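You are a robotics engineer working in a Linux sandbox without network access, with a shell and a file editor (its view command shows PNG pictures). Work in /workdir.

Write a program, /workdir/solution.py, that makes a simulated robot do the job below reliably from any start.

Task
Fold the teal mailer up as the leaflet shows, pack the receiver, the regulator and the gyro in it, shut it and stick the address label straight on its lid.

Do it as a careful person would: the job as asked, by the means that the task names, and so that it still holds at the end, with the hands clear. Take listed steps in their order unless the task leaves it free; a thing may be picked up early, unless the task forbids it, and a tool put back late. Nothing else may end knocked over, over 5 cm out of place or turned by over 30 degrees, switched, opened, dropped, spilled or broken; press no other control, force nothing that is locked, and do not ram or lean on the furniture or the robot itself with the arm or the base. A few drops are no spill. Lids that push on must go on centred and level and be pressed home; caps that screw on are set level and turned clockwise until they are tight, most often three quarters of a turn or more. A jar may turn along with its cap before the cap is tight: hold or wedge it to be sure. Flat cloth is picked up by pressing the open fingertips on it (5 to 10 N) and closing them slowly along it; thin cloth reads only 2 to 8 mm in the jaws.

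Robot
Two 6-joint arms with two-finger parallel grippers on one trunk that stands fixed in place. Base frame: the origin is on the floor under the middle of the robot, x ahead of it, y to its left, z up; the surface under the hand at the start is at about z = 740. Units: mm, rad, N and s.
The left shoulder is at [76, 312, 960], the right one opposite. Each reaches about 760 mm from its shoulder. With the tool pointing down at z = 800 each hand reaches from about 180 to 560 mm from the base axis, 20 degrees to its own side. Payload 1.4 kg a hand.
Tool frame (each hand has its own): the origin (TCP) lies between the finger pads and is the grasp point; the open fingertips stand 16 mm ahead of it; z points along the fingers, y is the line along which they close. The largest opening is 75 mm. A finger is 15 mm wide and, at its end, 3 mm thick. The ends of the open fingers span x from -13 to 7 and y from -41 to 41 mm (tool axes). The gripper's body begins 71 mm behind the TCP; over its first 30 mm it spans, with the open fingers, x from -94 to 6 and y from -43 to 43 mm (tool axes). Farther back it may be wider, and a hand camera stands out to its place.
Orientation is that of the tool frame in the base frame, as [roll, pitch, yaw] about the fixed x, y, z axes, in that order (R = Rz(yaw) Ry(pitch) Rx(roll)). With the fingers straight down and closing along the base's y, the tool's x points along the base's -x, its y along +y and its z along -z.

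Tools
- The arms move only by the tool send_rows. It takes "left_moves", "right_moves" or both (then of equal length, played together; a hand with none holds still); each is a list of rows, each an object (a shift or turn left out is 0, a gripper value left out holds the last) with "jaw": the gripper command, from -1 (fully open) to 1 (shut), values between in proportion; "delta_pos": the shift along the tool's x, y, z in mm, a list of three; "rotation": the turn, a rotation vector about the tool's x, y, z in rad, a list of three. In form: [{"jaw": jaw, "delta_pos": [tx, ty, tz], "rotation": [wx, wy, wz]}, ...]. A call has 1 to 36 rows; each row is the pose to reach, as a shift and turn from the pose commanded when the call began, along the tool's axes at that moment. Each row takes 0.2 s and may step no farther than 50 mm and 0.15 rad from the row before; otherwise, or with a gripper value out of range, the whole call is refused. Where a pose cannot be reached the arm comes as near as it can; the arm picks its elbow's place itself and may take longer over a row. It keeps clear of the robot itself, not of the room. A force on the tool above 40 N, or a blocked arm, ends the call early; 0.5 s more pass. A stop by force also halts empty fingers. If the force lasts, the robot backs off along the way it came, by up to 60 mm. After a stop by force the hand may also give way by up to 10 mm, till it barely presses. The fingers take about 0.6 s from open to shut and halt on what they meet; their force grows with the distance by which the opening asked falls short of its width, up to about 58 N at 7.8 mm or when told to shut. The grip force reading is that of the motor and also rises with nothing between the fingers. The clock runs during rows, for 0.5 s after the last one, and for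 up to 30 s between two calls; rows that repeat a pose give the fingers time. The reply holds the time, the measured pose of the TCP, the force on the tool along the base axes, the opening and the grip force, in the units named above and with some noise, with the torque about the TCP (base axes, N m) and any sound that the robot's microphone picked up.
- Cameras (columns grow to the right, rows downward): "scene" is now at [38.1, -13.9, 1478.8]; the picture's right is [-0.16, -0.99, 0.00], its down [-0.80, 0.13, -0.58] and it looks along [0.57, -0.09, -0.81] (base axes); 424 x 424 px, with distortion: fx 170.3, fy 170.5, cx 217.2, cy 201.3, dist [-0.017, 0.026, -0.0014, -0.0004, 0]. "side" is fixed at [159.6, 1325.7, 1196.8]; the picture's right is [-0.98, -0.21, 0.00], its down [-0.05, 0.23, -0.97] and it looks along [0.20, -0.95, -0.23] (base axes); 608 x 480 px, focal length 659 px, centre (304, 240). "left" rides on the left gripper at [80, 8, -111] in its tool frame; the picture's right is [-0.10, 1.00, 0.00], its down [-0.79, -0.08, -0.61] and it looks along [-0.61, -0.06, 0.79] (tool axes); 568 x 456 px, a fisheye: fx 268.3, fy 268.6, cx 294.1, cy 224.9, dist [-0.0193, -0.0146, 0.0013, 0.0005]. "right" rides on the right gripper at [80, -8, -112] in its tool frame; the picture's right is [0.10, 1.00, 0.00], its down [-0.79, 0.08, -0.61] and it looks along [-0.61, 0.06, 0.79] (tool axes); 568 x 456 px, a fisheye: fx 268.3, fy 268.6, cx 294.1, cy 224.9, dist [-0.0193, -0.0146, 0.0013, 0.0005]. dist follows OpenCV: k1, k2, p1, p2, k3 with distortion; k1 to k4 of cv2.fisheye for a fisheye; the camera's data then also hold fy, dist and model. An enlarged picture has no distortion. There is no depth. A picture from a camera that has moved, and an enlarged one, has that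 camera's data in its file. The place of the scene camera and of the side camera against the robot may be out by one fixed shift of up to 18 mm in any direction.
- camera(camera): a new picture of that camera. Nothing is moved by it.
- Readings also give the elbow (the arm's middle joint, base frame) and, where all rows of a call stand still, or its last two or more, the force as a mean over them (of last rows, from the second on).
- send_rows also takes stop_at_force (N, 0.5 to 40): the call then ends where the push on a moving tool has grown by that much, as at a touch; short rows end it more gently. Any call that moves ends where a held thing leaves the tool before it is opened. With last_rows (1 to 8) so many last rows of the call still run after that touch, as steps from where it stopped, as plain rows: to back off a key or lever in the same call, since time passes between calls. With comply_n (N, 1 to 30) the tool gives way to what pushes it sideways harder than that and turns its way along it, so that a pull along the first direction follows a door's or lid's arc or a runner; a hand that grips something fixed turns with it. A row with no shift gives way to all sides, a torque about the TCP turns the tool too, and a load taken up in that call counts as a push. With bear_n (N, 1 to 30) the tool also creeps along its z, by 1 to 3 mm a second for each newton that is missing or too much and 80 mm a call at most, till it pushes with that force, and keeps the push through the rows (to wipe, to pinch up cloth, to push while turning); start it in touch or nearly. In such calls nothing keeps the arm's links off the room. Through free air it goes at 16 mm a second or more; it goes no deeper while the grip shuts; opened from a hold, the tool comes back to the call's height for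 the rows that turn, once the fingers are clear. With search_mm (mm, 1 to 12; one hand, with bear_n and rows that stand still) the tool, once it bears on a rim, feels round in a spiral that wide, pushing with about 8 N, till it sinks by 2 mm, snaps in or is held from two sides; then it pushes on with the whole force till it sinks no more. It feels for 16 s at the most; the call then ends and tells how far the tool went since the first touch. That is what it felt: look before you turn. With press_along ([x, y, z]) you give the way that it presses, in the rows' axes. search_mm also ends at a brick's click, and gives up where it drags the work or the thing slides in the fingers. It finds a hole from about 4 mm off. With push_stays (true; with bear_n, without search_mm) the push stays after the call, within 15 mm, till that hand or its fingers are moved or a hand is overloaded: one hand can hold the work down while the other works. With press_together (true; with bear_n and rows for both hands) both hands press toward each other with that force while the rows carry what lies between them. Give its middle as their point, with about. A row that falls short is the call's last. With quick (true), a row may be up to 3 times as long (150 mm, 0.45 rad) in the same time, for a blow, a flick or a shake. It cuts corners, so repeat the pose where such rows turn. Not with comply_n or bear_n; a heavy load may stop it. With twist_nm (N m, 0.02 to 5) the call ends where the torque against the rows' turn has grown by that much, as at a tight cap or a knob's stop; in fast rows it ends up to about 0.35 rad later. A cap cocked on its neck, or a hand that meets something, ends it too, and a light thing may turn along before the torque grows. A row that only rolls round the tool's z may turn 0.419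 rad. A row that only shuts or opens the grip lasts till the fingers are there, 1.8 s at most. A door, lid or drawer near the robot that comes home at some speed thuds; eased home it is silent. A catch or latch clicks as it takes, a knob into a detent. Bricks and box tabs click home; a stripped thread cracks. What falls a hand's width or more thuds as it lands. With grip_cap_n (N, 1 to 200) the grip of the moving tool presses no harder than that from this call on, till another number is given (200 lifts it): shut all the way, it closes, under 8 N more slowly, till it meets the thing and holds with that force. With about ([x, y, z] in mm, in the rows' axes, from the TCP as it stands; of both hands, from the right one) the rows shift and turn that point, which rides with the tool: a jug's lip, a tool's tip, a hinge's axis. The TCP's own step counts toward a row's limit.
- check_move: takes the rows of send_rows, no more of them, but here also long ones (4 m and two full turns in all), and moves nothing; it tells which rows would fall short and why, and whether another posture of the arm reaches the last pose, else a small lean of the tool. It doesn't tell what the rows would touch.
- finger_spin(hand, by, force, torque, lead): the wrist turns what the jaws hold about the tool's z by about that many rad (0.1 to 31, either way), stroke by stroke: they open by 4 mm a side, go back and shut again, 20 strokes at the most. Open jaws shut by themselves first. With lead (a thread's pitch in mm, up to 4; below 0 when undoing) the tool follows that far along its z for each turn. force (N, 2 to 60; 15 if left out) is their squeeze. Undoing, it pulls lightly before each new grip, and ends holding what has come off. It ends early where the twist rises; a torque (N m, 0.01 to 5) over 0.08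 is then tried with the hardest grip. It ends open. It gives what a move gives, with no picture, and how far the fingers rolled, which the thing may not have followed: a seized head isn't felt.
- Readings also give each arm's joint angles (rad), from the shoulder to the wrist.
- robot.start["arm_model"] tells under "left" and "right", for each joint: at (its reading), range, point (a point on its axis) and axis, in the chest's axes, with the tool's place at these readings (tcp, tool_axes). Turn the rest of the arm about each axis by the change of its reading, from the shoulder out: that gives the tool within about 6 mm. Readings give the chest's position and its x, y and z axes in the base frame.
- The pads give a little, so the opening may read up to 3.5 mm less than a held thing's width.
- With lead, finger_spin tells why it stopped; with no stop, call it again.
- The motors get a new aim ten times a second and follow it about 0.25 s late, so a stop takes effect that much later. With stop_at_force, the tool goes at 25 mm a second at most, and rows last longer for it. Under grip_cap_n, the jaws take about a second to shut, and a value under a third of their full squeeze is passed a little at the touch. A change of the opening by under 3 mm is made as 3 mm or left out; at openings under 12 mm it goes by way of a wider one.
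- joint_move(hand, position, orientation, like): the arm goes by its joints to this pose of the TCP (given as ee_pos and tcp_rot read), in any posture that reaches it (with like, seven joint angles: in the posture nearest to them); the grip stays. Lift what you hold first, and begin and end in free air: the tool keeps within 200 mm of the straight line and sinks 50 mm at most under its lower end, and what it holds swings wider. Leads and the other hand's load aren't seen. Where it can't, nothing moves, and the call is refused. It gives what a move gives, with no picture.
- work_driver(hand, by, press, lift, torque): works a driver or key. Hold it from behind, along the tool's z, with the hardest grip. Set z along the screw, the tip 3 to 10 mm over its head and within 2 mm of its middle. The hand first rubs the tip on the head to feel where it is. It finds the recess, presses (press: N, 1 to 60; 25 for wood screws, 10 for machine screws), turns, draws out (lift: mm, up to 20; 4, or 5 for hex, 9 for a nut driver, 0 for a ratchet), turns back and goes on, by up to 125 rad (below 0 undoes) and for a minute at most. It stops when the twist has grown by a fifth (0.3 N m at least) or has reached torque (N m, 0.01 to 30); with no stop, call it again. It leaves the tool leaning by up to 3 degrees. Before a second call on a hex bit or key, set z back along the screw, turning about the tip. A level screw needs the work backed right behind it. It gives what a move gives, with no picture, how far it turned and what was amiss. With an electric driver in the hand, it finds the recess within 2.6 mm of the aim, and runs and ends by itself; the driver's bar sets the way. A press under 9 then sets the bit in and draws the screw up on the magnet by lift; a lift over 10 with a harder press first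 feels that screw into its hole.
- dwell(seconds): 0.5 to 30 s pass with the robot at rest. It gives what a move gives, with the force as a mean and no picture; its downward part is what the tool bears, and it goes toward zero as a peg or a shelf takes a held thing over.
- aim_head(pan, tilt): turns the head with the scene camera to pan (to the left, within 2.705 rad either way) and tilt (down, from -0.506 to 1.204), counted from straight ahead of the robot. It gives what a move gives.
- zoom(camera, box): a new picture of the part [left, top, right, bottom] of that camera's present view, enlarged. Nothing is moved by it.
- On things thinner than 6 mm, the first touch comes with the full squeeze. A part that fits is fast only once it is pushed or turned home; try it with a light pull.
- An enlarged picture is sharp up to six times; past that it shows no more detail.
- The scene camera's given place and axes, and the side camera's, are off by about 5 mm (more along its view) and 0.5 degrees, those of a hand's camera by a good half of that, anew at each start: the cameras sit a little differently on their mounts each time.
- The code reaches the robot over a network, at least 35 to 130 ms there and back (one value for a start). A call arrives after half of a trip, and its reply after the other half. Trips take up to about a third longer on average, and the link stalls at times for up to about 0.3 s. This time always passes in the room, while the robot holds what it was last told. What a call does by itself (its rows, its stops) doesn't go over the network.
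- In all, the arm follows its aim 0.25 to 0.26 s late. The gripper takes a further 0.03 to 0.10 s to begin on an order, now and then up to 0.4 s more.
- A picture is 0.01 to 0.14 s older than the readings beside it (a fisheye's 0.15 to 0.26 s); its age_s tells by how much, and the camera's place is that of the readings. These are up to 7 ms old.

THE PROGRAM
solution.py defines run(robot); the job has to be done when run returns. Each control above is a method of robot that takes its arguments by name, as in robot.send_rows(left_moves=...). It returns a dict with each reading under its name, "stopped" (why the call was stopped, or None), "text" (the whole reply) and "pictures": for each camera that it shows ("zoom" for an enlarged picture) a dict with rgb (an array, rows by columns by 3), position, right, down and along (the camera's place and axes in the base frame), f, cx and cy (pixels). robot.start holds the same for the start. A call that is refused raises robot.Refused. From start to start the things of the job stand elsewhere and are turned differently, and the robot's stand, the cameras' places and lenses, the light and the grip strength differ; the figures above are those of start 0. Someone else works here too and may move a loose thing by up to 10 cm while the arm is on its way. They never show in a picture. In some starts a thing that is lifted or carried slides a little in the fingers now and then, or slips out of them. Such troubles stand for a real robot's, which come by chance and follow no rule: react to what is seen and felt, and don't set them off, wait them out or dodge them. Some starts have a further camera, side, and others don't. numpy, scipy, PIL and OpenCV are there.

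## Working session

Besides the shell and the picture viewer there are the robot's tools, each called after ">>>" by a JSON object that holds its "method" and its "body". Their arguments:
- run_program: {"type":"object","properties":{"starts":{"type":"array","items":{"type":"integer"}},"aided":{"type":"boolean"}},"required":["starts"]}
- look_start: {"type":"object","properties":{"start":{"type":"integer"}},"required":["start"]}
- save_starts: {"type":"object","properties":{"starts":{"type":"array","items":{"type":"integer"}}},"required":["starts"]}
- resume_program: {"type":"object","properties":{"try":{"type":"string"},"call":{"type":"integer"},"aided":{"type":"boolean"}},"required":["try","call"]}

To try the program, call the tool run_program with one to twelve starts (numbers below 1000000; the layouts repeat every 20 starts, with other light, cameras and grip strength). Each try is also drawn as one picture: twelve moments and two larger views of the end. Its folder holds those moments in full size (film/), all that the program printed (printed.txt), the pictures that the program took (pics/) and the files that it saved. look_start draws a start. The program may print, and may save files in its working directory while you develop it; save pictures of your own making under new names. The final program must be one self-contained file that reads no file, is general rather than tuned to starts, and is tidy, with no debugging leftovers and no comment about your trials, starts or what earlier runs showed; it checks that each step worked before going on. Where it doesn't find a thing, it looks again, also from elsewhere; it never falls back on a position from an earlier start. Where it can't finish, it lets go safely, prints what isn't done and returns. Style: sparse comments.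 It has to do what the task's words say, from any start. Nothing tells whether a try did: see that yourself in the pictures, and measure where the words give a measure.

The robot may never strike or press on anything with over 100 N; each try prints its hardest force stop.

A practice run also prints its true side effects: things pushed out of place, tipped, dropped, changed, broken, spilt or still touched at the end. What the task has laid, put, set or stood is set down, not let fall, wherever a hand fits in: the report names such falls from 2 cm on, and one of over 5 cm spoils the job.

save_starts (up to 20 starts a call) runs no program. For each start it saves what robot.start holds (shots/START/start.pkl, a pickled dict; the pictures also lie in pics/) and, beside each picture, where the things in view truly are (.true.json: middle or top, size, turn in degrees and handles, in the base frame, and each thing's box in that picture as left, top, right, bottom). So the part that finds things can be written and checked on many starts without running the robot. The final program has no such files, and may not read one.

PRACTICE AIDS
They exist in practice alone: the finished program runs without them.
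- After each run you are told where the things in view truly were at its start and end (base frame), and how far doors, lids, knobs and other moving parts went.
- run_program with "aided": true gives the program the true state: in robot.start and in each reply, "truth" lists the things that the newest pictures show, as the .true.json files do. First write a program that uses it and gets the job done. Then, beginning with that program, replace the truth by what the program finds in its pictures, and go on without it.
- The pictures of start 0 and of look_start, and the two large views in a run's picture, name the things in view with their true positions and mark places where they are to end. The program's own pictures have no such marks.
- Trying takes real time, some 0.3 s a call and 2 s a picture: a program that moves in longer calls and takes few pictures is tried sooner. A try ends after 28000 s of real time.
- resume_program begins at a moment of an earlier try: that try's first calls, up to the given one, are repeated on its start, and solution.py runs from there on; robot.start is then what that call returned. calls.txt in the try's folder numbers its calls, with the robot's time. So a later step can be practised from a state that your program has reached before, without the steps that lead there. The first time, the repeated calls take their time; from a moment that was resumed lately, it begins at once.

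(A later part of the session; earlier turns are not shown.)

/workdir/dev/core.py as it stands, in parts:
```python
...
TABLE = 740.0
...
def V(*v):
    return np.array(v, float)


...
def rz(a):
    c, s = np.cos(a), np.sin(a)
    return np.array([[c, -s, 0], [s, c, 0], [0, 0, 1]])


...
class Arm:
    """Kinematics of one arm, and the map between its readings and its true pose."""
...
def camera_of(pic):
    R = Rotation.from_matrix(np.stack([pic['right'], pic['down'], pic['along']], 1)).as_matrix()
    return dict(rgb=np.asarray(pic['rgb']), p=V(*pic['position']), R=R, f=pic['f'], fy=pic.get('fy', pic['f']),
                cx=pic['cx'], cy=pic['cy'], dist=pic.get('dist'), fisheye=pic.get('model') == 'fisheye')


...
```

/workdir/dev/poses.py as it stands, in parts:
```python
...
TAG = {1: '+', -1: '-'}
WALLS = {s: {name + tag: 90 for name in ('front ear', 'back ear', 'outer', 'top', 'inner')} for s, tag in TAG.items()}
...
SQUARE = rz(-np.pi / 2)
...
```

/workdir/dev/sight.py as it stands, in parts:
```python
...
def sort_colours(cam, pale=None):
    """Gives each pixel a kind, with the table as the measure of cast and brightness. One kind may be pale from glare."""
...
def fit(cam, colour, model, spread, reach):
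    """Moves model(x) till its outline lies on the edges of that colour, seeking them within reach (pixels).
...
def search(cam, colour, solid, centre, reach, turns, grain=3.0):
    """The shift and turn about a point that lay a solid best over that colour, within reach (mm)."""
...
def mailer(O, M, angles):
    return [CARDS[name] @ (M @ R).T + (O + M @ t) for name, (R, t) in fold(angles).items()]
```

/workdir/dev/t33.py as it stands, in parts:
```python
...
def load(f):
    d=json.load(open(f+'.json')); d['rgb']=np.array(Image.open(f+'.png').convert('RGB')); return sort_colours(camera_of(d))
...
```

```bash
cd /workdir && python3 - <<'E'
import pickle,numpy as np
np.set_printoptions(precision=0,suppress=True,linewidth=200)
log=pickle.load(open('runs/123_start237/log.pkl','rb'))
for k in range(135,148):
    n,a,r=log[k]
    if 'left_ee_pos' not in r: continue
    T={t['name']:t for t in r.get('truth',[])}; m=T.get('teal mailer',{})
    print(k+1,n,[x for x in a if 'moves' in x],'L',r['left_ee_pos'],r['left_gripper_width'],'R',r['right_ee_pos'],r['right_gripper_width'],m.get('centre'),m.get('tilt'),{n[12:]:round(t['now']) for n,t in T.items() if 'left' in n and 'wall' in n})
E
grep -h "seen" runs/123_start225/out.txt runs/119_start136/out.txt runs/12[01]_start136/out.txt | cut -c1-200; grep -B3 -A3 "label was missed" runs/123_start220/out.txt | cut -c1-150; for s in 220 231; do grep -E "^label \(|astride|\] label|peeled|^   label|arrive" runs/123_start$s/out.txt | cut -c1-100; done
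```

```text
136 send_rows ['left_moves'] L [383.3, -30.8, 777.5] 35.0 R [336.0, -179.8, 788.9] 2.3 [395.0, -112.0, 741.0] 0 {'left inner wall': 51, 'left outer wall': 89, 'left wall top': 98}
137 send_rows ['left_moves'] L [383.1, -24.9, 776.6] 18.2 R [336.1, -179.9, 788.8] 2.3 [396.0, -113.0, 741.0] 0 {'left inner wall': 84, 'left outer wall': 89, 'left wall top': 83}
138 send_rows ['right_moves', 'left_moves'] L [383.5, -21.2, 777.1] 8.6 R [339.3, -178.4, 792.3] 2.3 [397.0, -113.0, 743.0] 1 {'left inner wall': 110, 'left outer wall': 90, 'left wall top': 70}
139 send_rows ['right_moves', 'left_moves'] L [385.3, -26.5, 778.8] 32.7 R [342.8, -177.8, 793.0] 26.4 [397.0, -108.0, 741.0] 0 {'left inner wall': 83, 'left outer wall': 88, 'left wall top': 70}
140 send_rows ['right_moves'] L [385.3, -26.5, 778.8] 32.7 R [344.8, -204.4, 897.7] 26.4 [397.0, -108.0, 741.0] 0 {'left inner wall': 83, 'left outer wall': 88, 'left wall top': 70}
141 send_rows ['right_moves'] L [385.3, -26.6, 778.8] 32.7 R [344.4, -320.1, 928.0] 26.4 [397.0, -108.0, 741.0] 0 {'left inner wall': 83, 'left outer wall': 88, 'left wall top': 70}
142 send_rows ['left_moves'] L [362.3, -24.3, 891.2] 32.7 R [345.2, -320.3, 928.0] 26.4 [355.0, -96.0, 822.0] 32 {'left outer wall': 87, 'left inner wall': 78, 'left wall top': 68}
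143 send_rows ['left_moves'] L [363.7, 87.8, 926.5] 32.3 R [345.2, -320.3, 928.1] 26.4 [323.0, -38.0, 799.0] 81 {'left wall top': 54, 'left inner wall': 57, 'left outer wall': 52}
144 send_rows ['right_moves', 'left_moves'] L [352.3, 235.2, 927.8] 0.0 R [350.6, -232.6, 929.3] 0.0 [323.0, -38.0, 799.0] 81 {'left wall top': 54, 'left outer wall': 52, 'left inner wall': 57}
145 joint_move [] L [352.4, 235.1, 927.8] 0.0 R [351.2, -232.6, 928.8] 0.0 [323.0, -38.0, 799.0] 81 {'left wall top': 54, 'left outer wall': 52, 'left inner wall': 57}
146 joint_move [] L [352.4, 235.1, 927.9] 0.0 R [351.4, -232.5, 928.9] 0.0 [323.0, -38.0, 799.0] 81 {'left wall top': 54, 'left outer wall': 52, 'left inner wall': 57}
[161] seen False True  l 230,-39,166 d 0,-1,4 F 1,-1,-1 box 11,-4,2 -2 F=87 Rbe=-8 B=85 Lfe=89
[165] seen False True  r 231,-40,167 d -1,0,3 F 0,0,1 w66 box 6,-2,2 -1 Lt=94 Li=86 Lo=90 F=88 B=89 Rfe=90 Ri=23 Rt=53
[194] seen False False  r 228,-41,172 d 2,1,-2 F 0,0,-1 box 6,-2,2 -1 t1 Lt=93 Li=86 Lo=90 F=89 B=89 Rfe=90 Ri=86 Rt=93
[210] seen False False  r 230,-42,169 d 0,2,1 F 0,-2,0 box 6,-3,2 -1 t1 Lt=93 Li=86 Lo=90 F=89 B=90 Rfe=90 Ri=86 Rt=93
[367] peeled  l 18,-34,46 d -2,1,19 F -3,3,-2 r 14,-27,206 d 0,1,-5 F 0,-1,0 box -408,-125,-88 19 Rt=92 Rfe=90 Ro=90 Ri=87 Rbe=90 Rw=97 L=91 F=89 T=88
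   label [429. -10.  74.] -19.0 0 [815.0, 816.0]
  spot white [ 357.9 -434.2  816.3] -110.0 0.92 105 0.94
Trying again: the label was missed.
  locate near [-0.1  0. ] -0.0 {} 246 1.0
  locate near [0.2 0. ] 0.0 {} 254 1.0
  spot white [413.1 -62.6 804.9] -137.7 -0.2 2 0.04
[328] astride  r 4,45,198 d 1,1,2 F 1,-3,-1 w56 l -91,6,56 d 2,-1,3 F -3,0,21 w11 box -1,-8,1 0 Lt=9
label (np.float64(4.503526637073322), -1, 40, (10, 10), (25, 30))
[351] arrive  l 54,-48,-10 d -2,-1,10 F 0,1,1 w40 box -408,-125,-88 19 Rfe=90 Ro=90 Rt=92 Ri=87 Rbe=
[352] arrive  l 54,-49,-12 d -3,0,12 F 1,0,1 w40 box -408,-125,-88 19 Rfe=90 Ro=90 Rt=92 Ri=87 Rbe=9
[353] arrive  l 54,-49,-12 d -2,0,12 F 1,-1,1 w40 box -408,-125,-88 19 Rfe=90 Ro=90 Rt=92 Ri=87 Rbe=
[355] arrive  l 47,-44,-11 d -1,1,11 F 0,0,1 w40 box -408,-125,-88 19 Rfe=90 Ro=90 Rt=92 Ri=87 Rbe=9
[356] arrive  l 47,-44,-11 d -1,1,11 F 1,-1,1 w40 box -408,-125,-88 19 Rfe=90 Ro=90 Rt=92 Ri=87 Rbe=
[357] arrive  l 47,-44,-11 d -1,1,11 F 1,-1,1 w40 box -408,-125,-88 19 Rfe=90 Ro=90 Rt=92 Ri=87 Rbe=
[359] arrive  l 26,-22,-11 d 0,4,11 F 3,-3,1 w40 box -408,-125,-88 19 Ro=90 Rt=92 Rfe=90 Ri=87 Rbe=9
[360] arrive  l 28,-19,-12 d -2,1,12 F 2,-2,2 w40 box -408,-125,-88 19 Ro=90 Rt=92 Rfe=90 Ri=87 Rbe=
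[361] arrive  l 28,-19,-12 d -2,1,12 F 2,-2,1 w40 box -408,-125,-88 19 Ro=90 Rt=92 Rfe=90 Ri=87 Rbe=
[363] astride  l 30,-19,-18 d -3,2,22 F -1,1,0 w14 box -408,-125,-88 19 Ro=90 Rfe=90 Rt=92 Ri=87 Rbe
[365] label  l 30,-19,-17 d -3,2,21 F -2,2,-1 r 14,-27,205 d 0,1,-5 F -1,1,-1 box -408,-125,-88 19 R
   label [430. -10.  66.] -19.0 0 [798.0, 816.0]
[367] peeled  l 18,-34,46 d -2,1,19 F -3,3,-2 r 14,-27,206 d 0,1,-5 F 0,-1,0 box -408,-125,-88 19 Rt
   label [429. -10.  74.] -19.0 0 [815.0, 816.0]
label (np.float64(4.854135140727276), -1, 40, (10, 10), (25, 30))
[388] arrive  l 52,-48,4 d 0,-1,-4 F 2,-2,1 w40 box -409,-128,-88 19 Rt=92 Rfe=90 Ro=90 Ri=87 Rbe=90
[389] arrive  l 52,-48,5 d 0,-1,-5 F 1,-2,2 w40 box -409,-128,-88 19 Rt=92 Rfe=90 Ro=90 Ri=87 Rbe=90
[390] arrive  l 51,-48,4 d 0,-1,-4 F 0,0,0 w40 box -409,-128,-88 19 Rt=92 Rfe=90 Ro=90 Ri=87 Rbe=90 
[392] arrive  l 48,-45,-5 d -2,2,5 F 3,-3,0 w40 box -409,-128,-88 19 Rfe=90 Rt=92 Ro=90 Ri=87 Rbe=90
[393] arrive  l 46,-43,-1 d 0,0,1 F 2,-1,0 w40 box -409,-128,-88 19 Rt=92 Rfe=90 Ro=90 Ri=87 Rbe=90 
[394] arrive  l 25,-20,0 d 1,2,0 F 5,-5,3 w40 box -409,-128,-88 19 Rt=92 Ro=90 Rfe=90 Ri=87 Rbe=90 R
[395] astride  l 27,-21,-4 d 0,3,8 F -1,1,-1 w13 box -409,-128,-88 19 Ro=90 Rt=92 Rfe=90 Ri=87 Rbe=9
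[397] label  l 25,-20,3 d 2,2,1 F -1,0,-1 r 16,-27,205 d -1,1,-4 F 0,0,0 box -409,-128,-88 19 Rt=92 
   label [431. -10.  79.] -19.0 0 [815.0, 825.0]
[399] peeled  l 16,-34,59 d 0,1,6 F -3,1,-1 r 16,-27,205 d -1,1,-4 F 1,0,0 box -409,-128,-88 19 Rt=9
   label [430. -23. 118.] -21.0 27 [837.0, 881.0]
   label [ 13.   5. 104.] -2.0 48 [806.0, 885.0]
   label [ 3.   1.1 74. ] 0.0 2 [803.0, 828.0]
   label [ 1.  1. 65.] 0.0 2 [802.0, 809.0]
   label [-0.  2. 63.] 0.0 2 [802.0, 806.0]
[325] astride  r 4,43,201 d 1,1,0 F 0,1,-1 w56 l -91,1,57 d 3,4,2 F -3,0,22 w11 box -4,-3,1 0 Lt=94 
label (np.float64(3.5835883610025006), -1, 90, (10, 10), (5, 20))
[348] arrive  l 67,-20,-7 d -1,2,7 F 0,0,0 w40 box -348,141,-85 -21 Rfe=90 Rt=93 Ro=90 Ri=87 Rw=98 R
[349] arrive  l 67,-19,-5 d -1,2,5 F 0,0,1 w40 box -348,141,-85 -21 Rfe=90 Rt=93 Ro=90 Ri=87 Rw=98 R
[350] arrive  l 67,-18,-5 d 0,0,5 F 0,0,0 w40 box -348,141,-85 -21 Rfe=90 Rt=93 Ro=90 Ri=87 Rw=98 Rb
[352] arrive  l 58,-17,3 d 1,-1,-3 F 1,0,1 w40 box -348,141,-85 -21 Rt=93 Rfe=90 Ro=90 Ri=87 Rbe=90 
[353] arrive  l 32,-21,-2 d -5,3,2 F 13,-1,4 w40 box -348,141,-85 -21 Rt=93 Rfe=90 Ro=90 Ri=87 Rbe=9
[354] arrive  l 29,-22,-2 d -3,4,2 F 12,-1,4 w40 box -348,141,-85 -21 Rt=93 Rfe=90 Ro=90 Ri=87 Rbe=9
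[355] arrive  l 29,-23,-2 d -3,5,2 F 15,0,4 w40 box -348,141,-85 -21 Rt=93 Rfe=90 Ro=90 Ri=87 Rbe=90
[357] astride  l 29,-25,-9 d -3,7,13 F 9,-1,1 w15 box -348,141,-85 -21 Rfe=90 Ro=90 Rt=93 Ri=87 Rbe=
[359] label  l 29,-26,-1 d -2,8,5 F 7,-1,0 r -39,-45,207 d 0,-1,-4 F 0,1,-1 box -348,141,-85 -21 Rfe
   label [386.1  -1.3  74. ] 26.0 0 [815.0, 816.0]
[361] peeled  l 14,-30,59 d 2,-3,7 F -1,1,0 r -39,-45,207 d 0,-1,-4 F 0,1,1 box -348,141,-85 -21 Rt=
   label [386.1  -1.3  74. ] 26.0 0 [815.0, 816.0]
label (np.float64(5.299340547468755), -1, 90, (10, 30), (5, 20))
[382] arrive  l 61,-16,4 d 2,-2,-4 F 0,0,2 w40 box -349,176,-86 -26 Rt=93 Rfe=90 Ro=90 Ri=87 Rbe=90 
[383] arrive  l 60,-16,4 d 3,-2,-4 F 0,1,1 w40 box -349,176,-86 -26 Rt=93 Rfe=90 Ro=90 Ri=87 Rbe=90 
[384] arrive  l 62,-17,0 d 1,-1,0 F 1,0,0 w40 box -349,176,-86 -26 Rt=93 Rfe=90 Ro=90 Ri=87 Rbe=90 R
[385] arrive  l 54,-17,-1 d 1,0,1 F 3,0,1 w40 box -349,176,-86 -26 Rt=93 Rfe=90 Ro=90 Ri=87 Rbe=90 R
[386] arrive  l 26,-20,0 d -3,3,0 F 5,0,2 w40 box -349,176,-86 -26 Rt=93 Ro=90 Rfe=90 Ri=87 Rbe=90 R
[387] arrive  l 25,-21,-1 d -1,3,1 F 5,0,1 w40 box -349,176,-86 -26 Rt=93 Ro=90 Rfe=90 Ri=87 Rbe=90 
[388] astride  l 27,-26,-7 d -4,8,17 F -1,-1,-3 w14 box -349,176,-86 -26 Rfe=90 Rt=93 Ro=90 Ri=87 Rb
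[390] label  l 21,-20,12 d 2,2,-1 F 0,0,0 r -20,-45,206 d -1,1,-3 F 0,0,0 box -349,176,-86 -26 Rt=93
   label [385.9  10.7  84. ] 28.0 4 [815.0, 834.0]
[392] peeled  l 11,-31,67 d 2,-2,6 F 1,0,-1 r -20,-45,206 d -1,1,-3 F 0,-1,-2 box -349,176,-86 -26 R
   label [393.    3.9 117. ] 28.0 40 [826.0, 889.0]
   label [ 7.1 -3.9 92. ] -1.0 31 [808.0, 858.0]
   label [ 4.  -0.9 69. ] 0.0 2 [802.0, 818.0]
   label [ 3.  -0.9 64. ] 0.0 2 [802.0, 809.0]
   label [ 3.  -0.9 63. ] 0.0 2 [802.0, 806.0]
```

```bash
cd /workdir && grep -n "def anchor" -A22 dev/core.py; cat > dev/t34.py <<'E'
import sys,json,pickle,glob
from PIL import Image
exec(''.join(open(f'/workdir/dev/{n}.py').read()+'\n' for n in ('core','box','sight','poses')))
np.set_printoptions(precision=1,suppress=True)
ST={'flat': (5, 0, 0),'raised':(48,3,3), 'sprung': (50, 45, 65), 'standing': (90, 90, 90)}
def load(f):
    d=json.load(open(f+'.json')); d['rgb']=np.array(Image.open(f+'.png').convert('RGB')); return sort_colours(camera_of(d))
def test(name,cam,s):
    t=TAG[s]; base={'front':87,'back':84,'back ear+':-9,'back ear'+t:92,'front ear'+t:96,**(WALLS[-1] if s>0 else {})}; out=[]
    for st,a in ST.items():
        ang={**base,**dict(zip(('outer'+t,'top'+t,'inner'+t),a))}; O,M=V(380,0,TABLE),SQUARE
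        sh,sp,sc=search(cam,'teal',mailer(O,M,ang),O,130,range(-45,46,3),4); O,M=O+sh,rz(sp)@M
        x,_,agree,share=fit(cam,'teal',lambda x:mailer(O+V(*x[:2],0),rz(x[2])@M,ang),(10,10,.06),18); out.append(f'{st} {sc:.3f} {share:.2f}')
    print(name,' | '.join(out))
for n in ('255','257','307','309'): test('136/'+n,load(f'runs/118_start136/pics/{n}_zoom'),1)
for n in ('239','243','301','305'): test('137/'+n,load(f'runs/118_start137/pics/{n}_zoom'),1)
for st,s in ((239,-1),(225,-1),(227,1),(230,1)):
    log=pickle.load(open(f'runs/123_start{st}/log.pkl','rb')); k=[i for i,l in enumerate(log) if l[0]=='joint_move'][1]
    for j in [i for i in range(k,len(log)) if log[i][0]=='zoom'][:5]:
        T={t['name'][12:]:round(t['now']) for t in log[j][2]['truth'] if ('left' if s<0 else 'right') in t['name'] and 'wall' in t['name']}
        test(f'{st}/{j} {list(T.items())} f{log[j][2]["pictures"]["zoom"]["f"]:.0f}',sort_colours(camera_of(log[j][2]['pictures']['zoom'])),s)
E
python3 dev/t34.py; ./mont runs/118_start136 4 400 pics/255_zoom.png pics/257_zoom.png pics/307_zoom.png pics/309_zoom.png ../118_start137/pics/239_zoom.png ../118_start137/pics/243_zoom.png ../118_start137/pics/301_zoom.png ../118_start137/pics/305_zoom.png
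```

```text
230:    def anchor(self, *hands):
231-        """Sends hands in free air to the poses that they are taken to be commanded to, which makes these certain."""
232-        for h in hands:
233-            p, R = self.arm[h].sent
234-            with suppress(Stuck):
235-                self.call('joint_move', hand=h, position=p.tolist(), orientation=Rotation.from_matrix(R).as_euler('xyz').tolist(),
236-                          like=list(self.reply[h + '_joint angles']))
237-                self.unsure.discard(h)
238-
239-    def pose(self, h):
240-        """True pose of the fingertips."""
241-        p, R = self.arm[h].true(self.arm[h].q)
242-        return p + R @ TIP, R
243-
244-    def aim(self, h):
245-        p, R = self.arm[h].true(self.arm[h].goal)
246-        return p + R @ TIP, R
247-
248-    def width(self, h):
249-        return self.reply[h + '_gripper_width']
250-
251-    def move(self, paths, speed=200.0, rate=0.6, **extra):
252-        """paths: for each hand a list of (fingertip place, axes, jaw, force); None keeps a value."""
136/255 flat 0.613 0.49 | raised 0.650 0.54 | sprung 0.763 0.77 | standing 0.724 0.57
136/257 flat 0.483 0.39 | raised 0.528 0.27 | sprung 0.618 0.76 | standing 0.592 0.49
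136/307 flat 0.612 0.50 | raised 0.648 0.56 | sprung 0.758 0.79 | standing 0.726 0.59
136/309 flat 0.481 0.36 | raised 0.524 0.39 | sprung 0.620 0.74 | standing 0.595 0.48
137/239 flat 0.542 0.52 | raised 0.571 0.52 | sprung 0.649 0.49 | standing 0.738 0.73
137/243 flat 0.436 0.36 | raised 0.464 0.36 | sprung 0.537 0.33 | standing 0.607 0.65
137/301 flat 0.544 0.52 | raised 0.563 0.53 | sprung 0.646 0.49 | standing 0.735 0.73
137/305 flat 0.430 0.36 | raised 0.455 0.37 | sprung 0.532 0.35 | standing 0.601 0.65
239/126 [('left inner wall', 1), ('left wall top', 1)] f410 flat 0.742 0.64 | raised 0.777 0.83 | sprung 0.749 0.62 | standing 0.761 0.68
239/127 [('left inner wall', 1), ('left wall top', 1)] f600 flat 0.742 0.56 | raised 0.782 0.74 | sprung 0.750 0.55 | standing 0.761 0.60
239/128 [('left inner wall', 1), ('left wall top', 1)] f410 flat 0.741 0.64 | raised 0.777 0.83 | sprung 0.749 0.62 | standing 0.760 0.68
239/129 [('left inner wall', 1), ('left wall top', 1)] f600 flat 0.741 0.56 | raised 0.783 0.74 | sprung 0.749 0.55 | standing 0.760 0.60
239/133 [('left inner wall', 1)] f597 flat 0.620 0.42 | raised 0.664 0.67 | sprung 0.616 0.41 | standing 0.620 0.45
225/146 [('left wall top', 70)] f411 flat 0.627 0.66 | raised 0.649 0.66 | sprung 0.731 0.63 | standing 0.801 0.87
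225/147 [('left wall top', 70)] f601 flat 0.637 0.60 | raised 0.656 0.60 | sprung 0.740 0.59 | standing 0.811 0.80
225/149 [('left wall top', 70)] f601 flat 0.502 0.48 | raised 0.519 0.48 | sprung 0.595 0.47 | standing 0.656 0.73
225/150 [('left wall top', 70)] f411 flat 0.497 0.55 | raised 0.514 0.55 | sprung 0.587 0.54 | standing 0.650 0.81
225/151 [('left wall top', 70)] f596 flat 0.498 0.49 | raised 0.516 0.49 | sprung 0.588 0.47 | standing 0.652 0.72
227/166 [] f408 flat 0.644 0.73 | raised 0.566 0.55 | sprung 0.571 0.51 | standing 0.570 0.57
227/167 [] f596 flat 0.656 0.62 | raised 0.578 0.48 | sprung 0.582 0.48 | standing 0.583 0.56
227/169 [] f589 flat 0.598 0.68 | raised 0.525 0.34 | sprung 0.517 0.34 | standing 0.513 0.42
227/174 [] f598 flat 0.635 0.69 | raised 0.553 0.41 | sprung 0.547 0.41 | standing 0.551 0.49
227/176 [] f1279 flat 0.368 0.67 | raised 0.315 0.25 | sprung 0.282 0.17 | standing 0.315 0.10
230/182 [('right wall top', 70), ('right outer wall', 90), ('right inner wall', 109)] f411 flat 0.531 0.52 | raised 0.550 0.52 | sprung 0.630 0.48 | standing 0.719 0.72
230/183 [('right wall top', 70), ('right outer wall', 90), ('right inner wall', 109)] f601 flat 0.542 0.49 | raised 0.562 0.48 | sprung 0.643 0.47 | standing 0.732 0.69
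230/185 [('right wall top', 70)] f603 flat 0.426 0.20 | raised 0.458 0.23 | sprung 0.509 0.34 | standing 0.582 0.67
230/190 [] f602 flat 0.436 0.20 | raised 0.448 0.19 | sprung 0.518 0.40 | standing 0.589 0.68
230/192 [] f1305 flat 0.222 0.14 | raised 0.253 0.20 | sprung 0.286 0.35 | standing 0.325 0.80
(1600, 800) 8
```

View /workdir/pics/a.png

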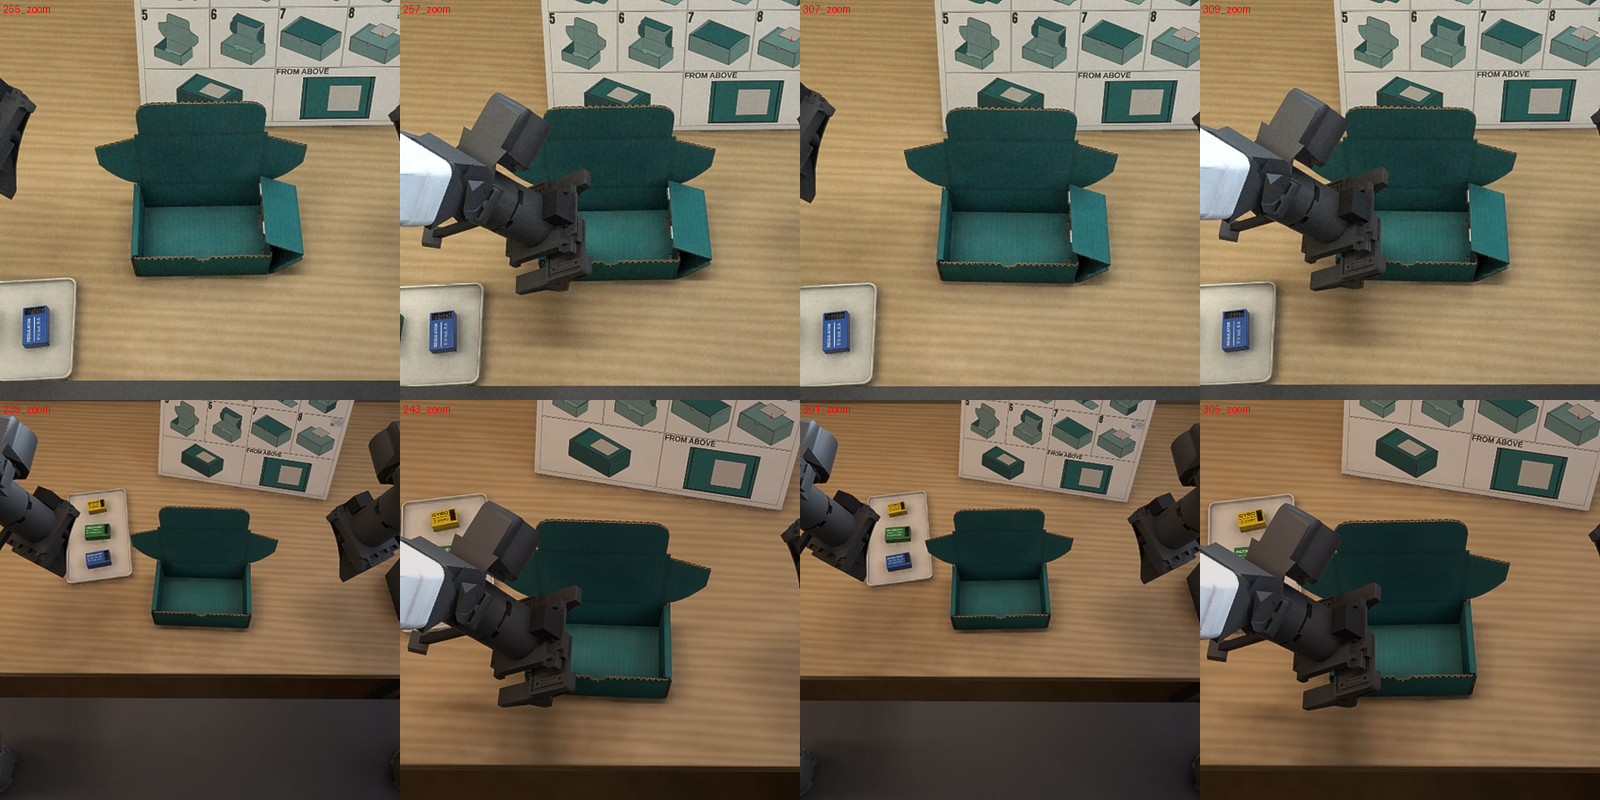

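```bash
cd /workdir && python3 - <<'E'
import pickle,numpy as np,glob
np.set_printoptions(precision=1,suppress=True,linewidth=200)
for s in (220,231,223,225,229,230,236):
    log=pickle.load(open(f'runs/123_start{s}/log.pkl','rb')); last=None; out=[]
    for k,(n,a,r) in enumerate(log):
        if n=='joint_move': h=a['hand']; out.append(f"{k+1}{h[0]} {np.array(r[h+'_ee_pos'])-last[h+'_ee_pos']}")
        if 'left_ee_pos' in r: last=r
    print(s,*out)
E
grep -n "!" runs/123_start220/out.txt | grep -v click | cut -c1-220; sed -n 199,229p dev/core.py; sed -n 251,292p dev/core.py; sed -n 309,345p dev/core.py
```

```text
220 138r [0.  0.1 0.1] 139l [0.1 0.  0. ] 376r [-0.4  0.6 -1.2] 377l [1.8 1.2 0.3]
231 138r [0.1 0.  0. ] 139l [ 0.5 -0.3 -0.2] 370r [-0.4  1.  -0.2] 371l [0.3 0.5 0.1]
223 141r [0.2 0.  0. ] 142l [0. 0. 0.]
225 145r [ 0.  -0.6 -0.1] 146l [ 0.  -0.1  0.1]
229 146r [ 0.1 -0.1  0.1] 147l [-0.4  0.   0.1]
230 181r [ 0.1 -0.4  0.2] 182l [0.1 0.  0. ]
236 167r [0.1 0.1 0.1] 168l [ 1.2  0.  -0.1]
188:[332]  ! stopped in row 1 (right hand): the held thing left the tool; the commanded pose is now the measured one

    def note(self, reply):
        if 'left_ee_pos' in reply:
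            self.reply = reply
            self.clicks += sum(line.count('click') for line in reply['text'].splitlines() if line.startswith('heard'))
            for h, arm in self.arm.items():
                arm.read = (V(*reply[h + '_ee_pos']), Rotation.from_euler('xyz', reply[h + '_tcp_rot']).as_matrix())
                arm.q = arm.ik(*arm.read)[0]
        return reply

    def call(self, name, **args):
        try:
            return self.note(getattr(self.robot, name)(**args))
        except self.robot.Refused as refusal:
            for h in HANDS if name == 'send_rows' else ():
                self.recover(h)
            raise Stuck(f'{name} was refused ({refusal})')

    def resync(self, h):
        arm = self.arm[h]
        arm.sent, arm.goal, arm.drive = arm.read, arm.q, arm.q
        arm.slack, arm.trim, arm.push = np.zeros(6), np.zeros(6), np.zeros(3)

    def recover(self, h):
        """After a row fell short, tells the commanded pose from the load on the motors."""
        arm = self.arm[h]
        arm.goal = arm.q
        arm.drive = arm.q - arm.give(arm.q, self.reply[h + '_force'], 1000 * V(*self.reply[h + '_moment']), 0 * TIP)
        arm.sent, arm.push = arm.fk(arm.drive), -V(*self.reply[h + '_force'])
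        self.unsure.add(h)

    def move(self, paths, speed=200.0, rate=0.6, **extra):
        """paths: for each hand a list of (fingertip place, axes, jaw, force); None keeps a value."""
        at = {h: (*self.aim(h), self.arm[h].push) for h in paths}
        steps = {h: [] for h in paths}
        for k in range(max(len(w) for w in paths.values())):
            legs, n = {}, 1
            for h, way in paths.items():
                p, R, jaw, F = (*way[min(k, len(way) - 1)], *[None] * 4)[:4]
                p, R, F = (old if new is None else np.asarray(new, float) for old, new in zip(at[h], (p, R, F)))
                spin = turn_of(at[h][1].T @ R)
                legs[h] = (p, R, F, spin, jaw)
                n = max(n, np.linalg.norm(p - at[h][0]) / (0.2 * speed), np.linalg.norm(spin) / (0.2 * rate),
                        np.linalg.norm(F - at[h][2]) / 2)
            n = int(np.ceil(n - 1e-6))
            for h, (p, R, F, spin, jaw) in legs.items():
                p0, R0, F0 = at[h]
                for t in np.arange(1, n + 1) / n:
                    Q = R0 @ turn(spin * t)
                    q, _ = self.arm[h].solve(p0 + (p - p0) * t - Q @ TIP, Q)
                    steps[h].append((q, jaw, F0 + (F - F0) * t))
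                at[h] = (p, R, F)
        return self.play(steps, **extra)

    def route(self, h, p, R, n):
        """Joint angles on the way to a pose, raised where the fingertips would sink under the straight line."""
        arm, way = self.arm[h], []
        for q, z in zip(np.linspace(arm.goal, arm.solve(p - R @ TIP, R)[0], n + 1), np.linspace(self.aim(h)[0][2], p[2], n + 1)):
            u, Q = arm.true(q)
            dip = z - (u + Q @ TIP)[2] - 5
            way.append(arm.solve(u + V(0, 0, dip), Q)[0] if dip > 0 else q)
        return way

    def travel(self, goals):
        """Goes by the joints, through free air, to these poses (fingertip place, axes, jaw)."""
        n = 1
        for h, (p, R, _) in goals.items():
            way = [self.arm[h].fk(q) for q in self.route(h, p, R, 20)]
            for (p0, R0), (p1, R1) in zip(way, way[1:]):
                n = max(n, 20 * np.linalg.norm(p1 - p0) / 40, 20 * np.linalg.norm(turn_of(R0.T @ R1)) / 0.11)
        n = int(np.ceil(n)) + 1
        return self.play({h: [(q, jaw, np.zeros(3)) for q in self.route(h, p, R, n)[1:]] for h, (p, R, jaw) in goals.items()})


    def play(self, steps, **extra):
        drives = {h: self.drives(h, seq) for h, seq in steps.items()}
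        poses = {h: [] for h in steps}
        for k in range(1, len(next(iter(drives.values())))):
            ends = [(self.arm[h].fk(d[k - 1][0]), self.arm[h].fk(d[k][0])) for h, d in drives.items()]
            n = 1 + int(max(max(np.linalg.norm(p1 - p0) / 46, np.linalg.norm(turn_of(R0.T @ R1)) / 0.14)
                            for (p0, R0), (p1, R1) in ends))
            for h, d in drives.items():
                poses[h] += [(*self.arm[h].fk(q), d[k][1]) for q in np.linspace(d[k - 1][0], d[k][0], n + 1)[1:]]
        for first in range(0, len(next(iter(poses.values()))), 36):
            args = {}
            for h, seq in poses.items():
                p0, R0 = self.arm[h].sent
                args[h + '_moves'] = [{'delta_pos': (R0.T @ (p - p0)).tolist(), 'rotation': turn_of(R0.T @ R).tolist(),
                                       **({} if jaw is None else {'jaw': float(jaw)})} for p, R, jaw in seq[first:first + 36]]
                self.arm[h].sent = seq[first:first + 36][-1][:2]
            reply = self.call('send_rows', **args, **extra)
            if reply['stopped']:
                for h in HANDS:
                    self.resync(h)
                return False
            if 'hand out of reach' in reply['text']:
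                for h in steps:
                    self.recover(h)
                return False
        return True
```

```bash
cd /workdir && python3 - <<'E'
import pickle,numpy as np,glob,re
exec(open('dev/core.py').read())
np.set_printoptions(precision=3,suppress=True,linewidth=200)
d='runs/123_start220'
for f in sorted(glob.glob(d+'/state*.pkl'),key=lambda f:int(re.findall(r'state(\d+)',f)[0]))[-4:]:
    st=pickle.load(open(f,'rb')); print(f,st['arm']['left']['trim'])
log=pickle.load(open(d+'/log.pkl','rb'))
print(Arm.LOW,Arm.HIGH,Arm.FRICTION)
for k in list(range(343,366))+list(range(380,398)):
    n,a,r=log[k]
    if 'left_moves' in a: print(k+1,len(a['left_moves']),np.array(a['left_moves'][-1]['delta_pos']).round(1),r['left_ee_pos'],r['left_joint angles'],r['left_force'],[l[:90] for l in r['text'].split('\n') if l.startswith('left joints')])
E
```

```text
runs/123_start220/state318.pkl [-0.001  0.005 -0.007  0.007  0.002 -0.005]
runs/123_start220/state341.pkl [0. 0. 0. 0. 0. 0.]
runs/123_start220/state414.pkl [ 0.001  0.004 -0.006  0.005 -0.003  0.   ]
runs/123_start220/state431.pkl [ 0.001  0.004 -0.006  0.005 -0.003  0.   ]
[-2.583 -1.535  0.3   -1.535  0.035 -2.059] [3.019 2.059 3.054 1.535 3.106 2.059] [0.003 0.012 0.007 0.005 0.007 0.007]
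347 31 [ 349.5 -660.4  142.1] [324.1, -350.1, 848.8] [1.141, 1.148, 0.0, 1.243, -0.483, 1.653, 1.552] [-1.6, 3.8, 1.4] ["left joints allow a turn about the tool's z of: [3.665, -0.349]"]
348 1 [-1.6 -7.5 -1.2] [323.5, -351.6, 852.1] [1.141, 1.148, 0.0, 1.243, -0.497, 1.648, 1.557] [-0.7, 1.1, 0.4] ["left joints allow a turn about the tool's z of: [3.665, -0.349]"]
351 2 [ 7.9 57.1  6.4] [318.2, -346.7, 808.6] [1.154, 1.241, 0.0, 1.262, -0.614, 1.677, 1.571] [1.2, -0.7, 0.6] ["left joints allow a turn about the tool's z of: [2.443, -0.349]"]
352 2 [ 1.4  1.5 -0.4] [317.8, -346.5, 806.8] [1.157, 1.243, 0.0, 1.262, -0.611, 1.691, 1.573] [0.1, 0.6, 0.9] ["left joints allow a turn about the tool's z of: [2.443, -0.349]"]
353 2 [ 1.2  0.7 -0.5] [317.5, -346.6, 806.7] [1.157, 1.243, 0.0, 1.262, -0.611, 1.688, 1.576] [-0.5, 1.6, 1.0] ["left joints allow a turn about the tool's z of: [0.0, -0.349]"]
354 2 [ 1.   0.9 -0.4] [317.4, -346.6, 806.6] [1.157, 1.243, 0.0, 1.262, -0.611, 1.688, 1.576] [-0.9, 0.8, 0.5] ["left joints allow a turn about the tool's z of: [0.0, -0.349]"]
355 1 [-1.  -7.1  8.9] [320.1, -354.5, 807.6] [1.157, 1.267, 0.0, 1.196, -0.567, 1.684, 1.576] [-0.3, 0.4, 0.8] ["left joints allow a turn about the tool's z of: [2.618, -0.349]"]
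356 2 [-0.5  1.  -0.4] [320.2, -354.4, 807.6] [1.157, 1.267, 0.0, 1.196, -0.567, 1.684, 1.576] [-0.3, 1.1, 1.2] ["left joints allow a turn about the tool's z of: [2.618, -0.349]"]
357 2 [-0.8  0.8 -0.3] [320.4, -354.5, 808.1] [1.157, 1.267, 0.0, 1.197, -0.571, 1.684, 1.576] [-0.4, 1.1, 0.6] ["left joints allow a turn about the tool's z of: [2.618, -0.349]"]
358 2 [-0.9 -0.5  0. ] [320.4, -354.8, 809.2] [1.155, 1.267, 0.0, 1.197, -0.574, 1.676, 1.576] [0.7, -0.6, 0.3] ["left joints allow a turn about the tool's z of: [2.618, -0.349]"]
359 4 [-4.  -9.2 30.5] [335.1, -380.6, 807.4] [1.148, 1.405, 0.0, 0.906, -0.426, 1.667, 1.576] [-1.9, 4.3, 1.3] ["left joints allow a turn about the tool's z of: [2.967, -0.349]"]
360 2 [-1.9  0.   0.5] [337.8, -379.5, 806.3] [1.143, 1.407, 0.0, 0.902, -0.415, 1.662, 1.576] [-1.1, 2.0, 1.6] ["left joints allow a turn about the tool's z of: [2.967, -0.349]"]
361 2 [0.1 0.6 0.1] [337.8, -379.5, 806.3] [1.143, 1.407, 0.0, 0.901, -0.415, 1.662, 1.576] [-1.7, 2.7, 1.4] ["left joints allow a turn about the tool's z of: [2.967, -0.349]"]
362 2 [0.1 0.6 0.1] [338.7, -379.0, 804.7] [1.143, 1.407, 0.0, 0.897, -0.403, 1.667, 1.574] [-0.4, 0.0, -0.8] ["left joints allow a turn about the tool's z of: [2.967, -0.349]"]
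363 5 [  0.  -16.2  -3.8] [337.9, -377.8, 801.1] [1.143, 1.408, 0.0, 0.895, -0.387, 1.667, 1.574] [0.3, -0.7, -0.1] ["left joints allow a turn about the tool's z of: [3.142, -0.349]"]
364 4 [ 0.  0. -0.] [337.8, -377.9, 801.5] [1.143, 1.407, 0.0, 0.897, -0.387, 1.667, 1.574] [1.6, -2.5, -0.8] ["left joints allow a turn about the tool's z of: [3.142, -0.349]"]
366 15 [ 19.3 -55.5 -23.3] [321.2, -385.2, 865.2] [1.178, 1.243, 0.0, 0.972, -0.305, 1.709, 1.587] [1.4, -4.1, -1.8] ["left joints allow a turn about the tool's z of: [3.665, -0.349]"]
384 31 [ 353.2 -650.5  138.3] [329.7, -351.3, 879.4] [1.133, 1.098, 0.0, 1.244, -0.464, 1.639, 1.585] [-0.1, 0.5, 1.2] ["left joints allow a turn about the tool's z of: [3.665, -0.349]"]
385 1 [1.9 8.4 1.6] [327.8, -352.7, 876.0] [1.136, 1.112, 0.0, 1.244, -0.489, 1.641, 1.58] [-0.6, 0.4, 1.1] ["left joints allow a turn about the tool's z of: [3.665, -0.349]"]
388 2 [ 8.9 49.8  9.8] [317.9, -351.0, 822.6] [1.157, 1.22, 0.0, 1.253, -0.597, 1.677, 1.581] [-1.2, 2.8, 1.4] ["left joints allow a turn about the tool's z of: [2.793, -0.349]"]
389 2 [0.6 3.  0.5] [318.0, -351.3, 822.9] [1.157, 1.223, 0.0, 1.253, -0.607, 1.679, 1.581] [-1.4, 1.8, 2.4] ["left joints allow a turn about the tool's z of: [2.793, -0.349]"]
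390 2 [0.5 3.3 0.4] [317.8, -351.5, 821.9] [1.157, 1.229, 0.0, 1.253, -0.618, 1.679, 1.583] [-0.2, 0.2, -0.5] ["left joints allow a turn about the tool's z of: [2.618, -0.349]"]
391 2 [0.3 2.7 0.1] [317.4, -351.3, 820.6] [1.157, 1.229, 0.0, 1.253, -0.613, 1.679, 1.581] [0.0, 1.6, 0.5] ["left joints allow a turn about the tool's z of: [2.618, -0.349]"]
392 1 [-1.2  0.1  7.6] [319.5, -354.8, 812.9] [1.157, 1.257, 0.0, 1.206, -0.576, 1.677, 1.581] [-1.6, 3.5, -0.1] ["left joints allow a turn about the tool's z of: [2.793, -0.349]"]
393 2 [-0.3 -4.2  1. ] [320.9, -357.9, 817.5] [1.155, 1.26, 0.0, 1.183, -0.562, 1.676, 1.58] [-0.6, 2.0, -0.1] ["left joints allow a turn about the tool's z of: [2.793, -0.349]"]
394 4 [-4.  -9.3 29.8] [336.0, -384.1, 818.1] [1.148, 1.395, 0.0, 0.881, -0.393, 1.66, 1.571] [-2.8, 5.9, 2.8] ["left joints allow a turn about the tool's z of: [3.142, -0.349]"]
395 5 [ -0.4 -16.1  -3.7] [335.9, -382.4, 814.1] [1.145, 1.396, 0.0, 0.885, -0.386, 1.651, 1.567] [0.9, -1.9, -1.4] ["left joints allow a turn about the tool's z of: [3.491, -0.349]"]
396 4 [-0.  0.  0.] [336.1, -384.6, 821.0] [1.145, 1.393, 0.0, 0.883, -0.403, 1.646, 1.569] [0.2, -0.6, -1.2] ["left joints allow a turn about the tool's z of: [3.491, -0.349]"]
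398 15 [ 18.  -56.4 -22.9] [320.9, -388.8, 877.7] [1.176, 1.236, 0.0, 0.953, -0.3, 1.691, 1.578] [0.5, -3.1, -0.7] ["left joints allow a turn about the tool's z of: [3.665, -0.349]"]
```

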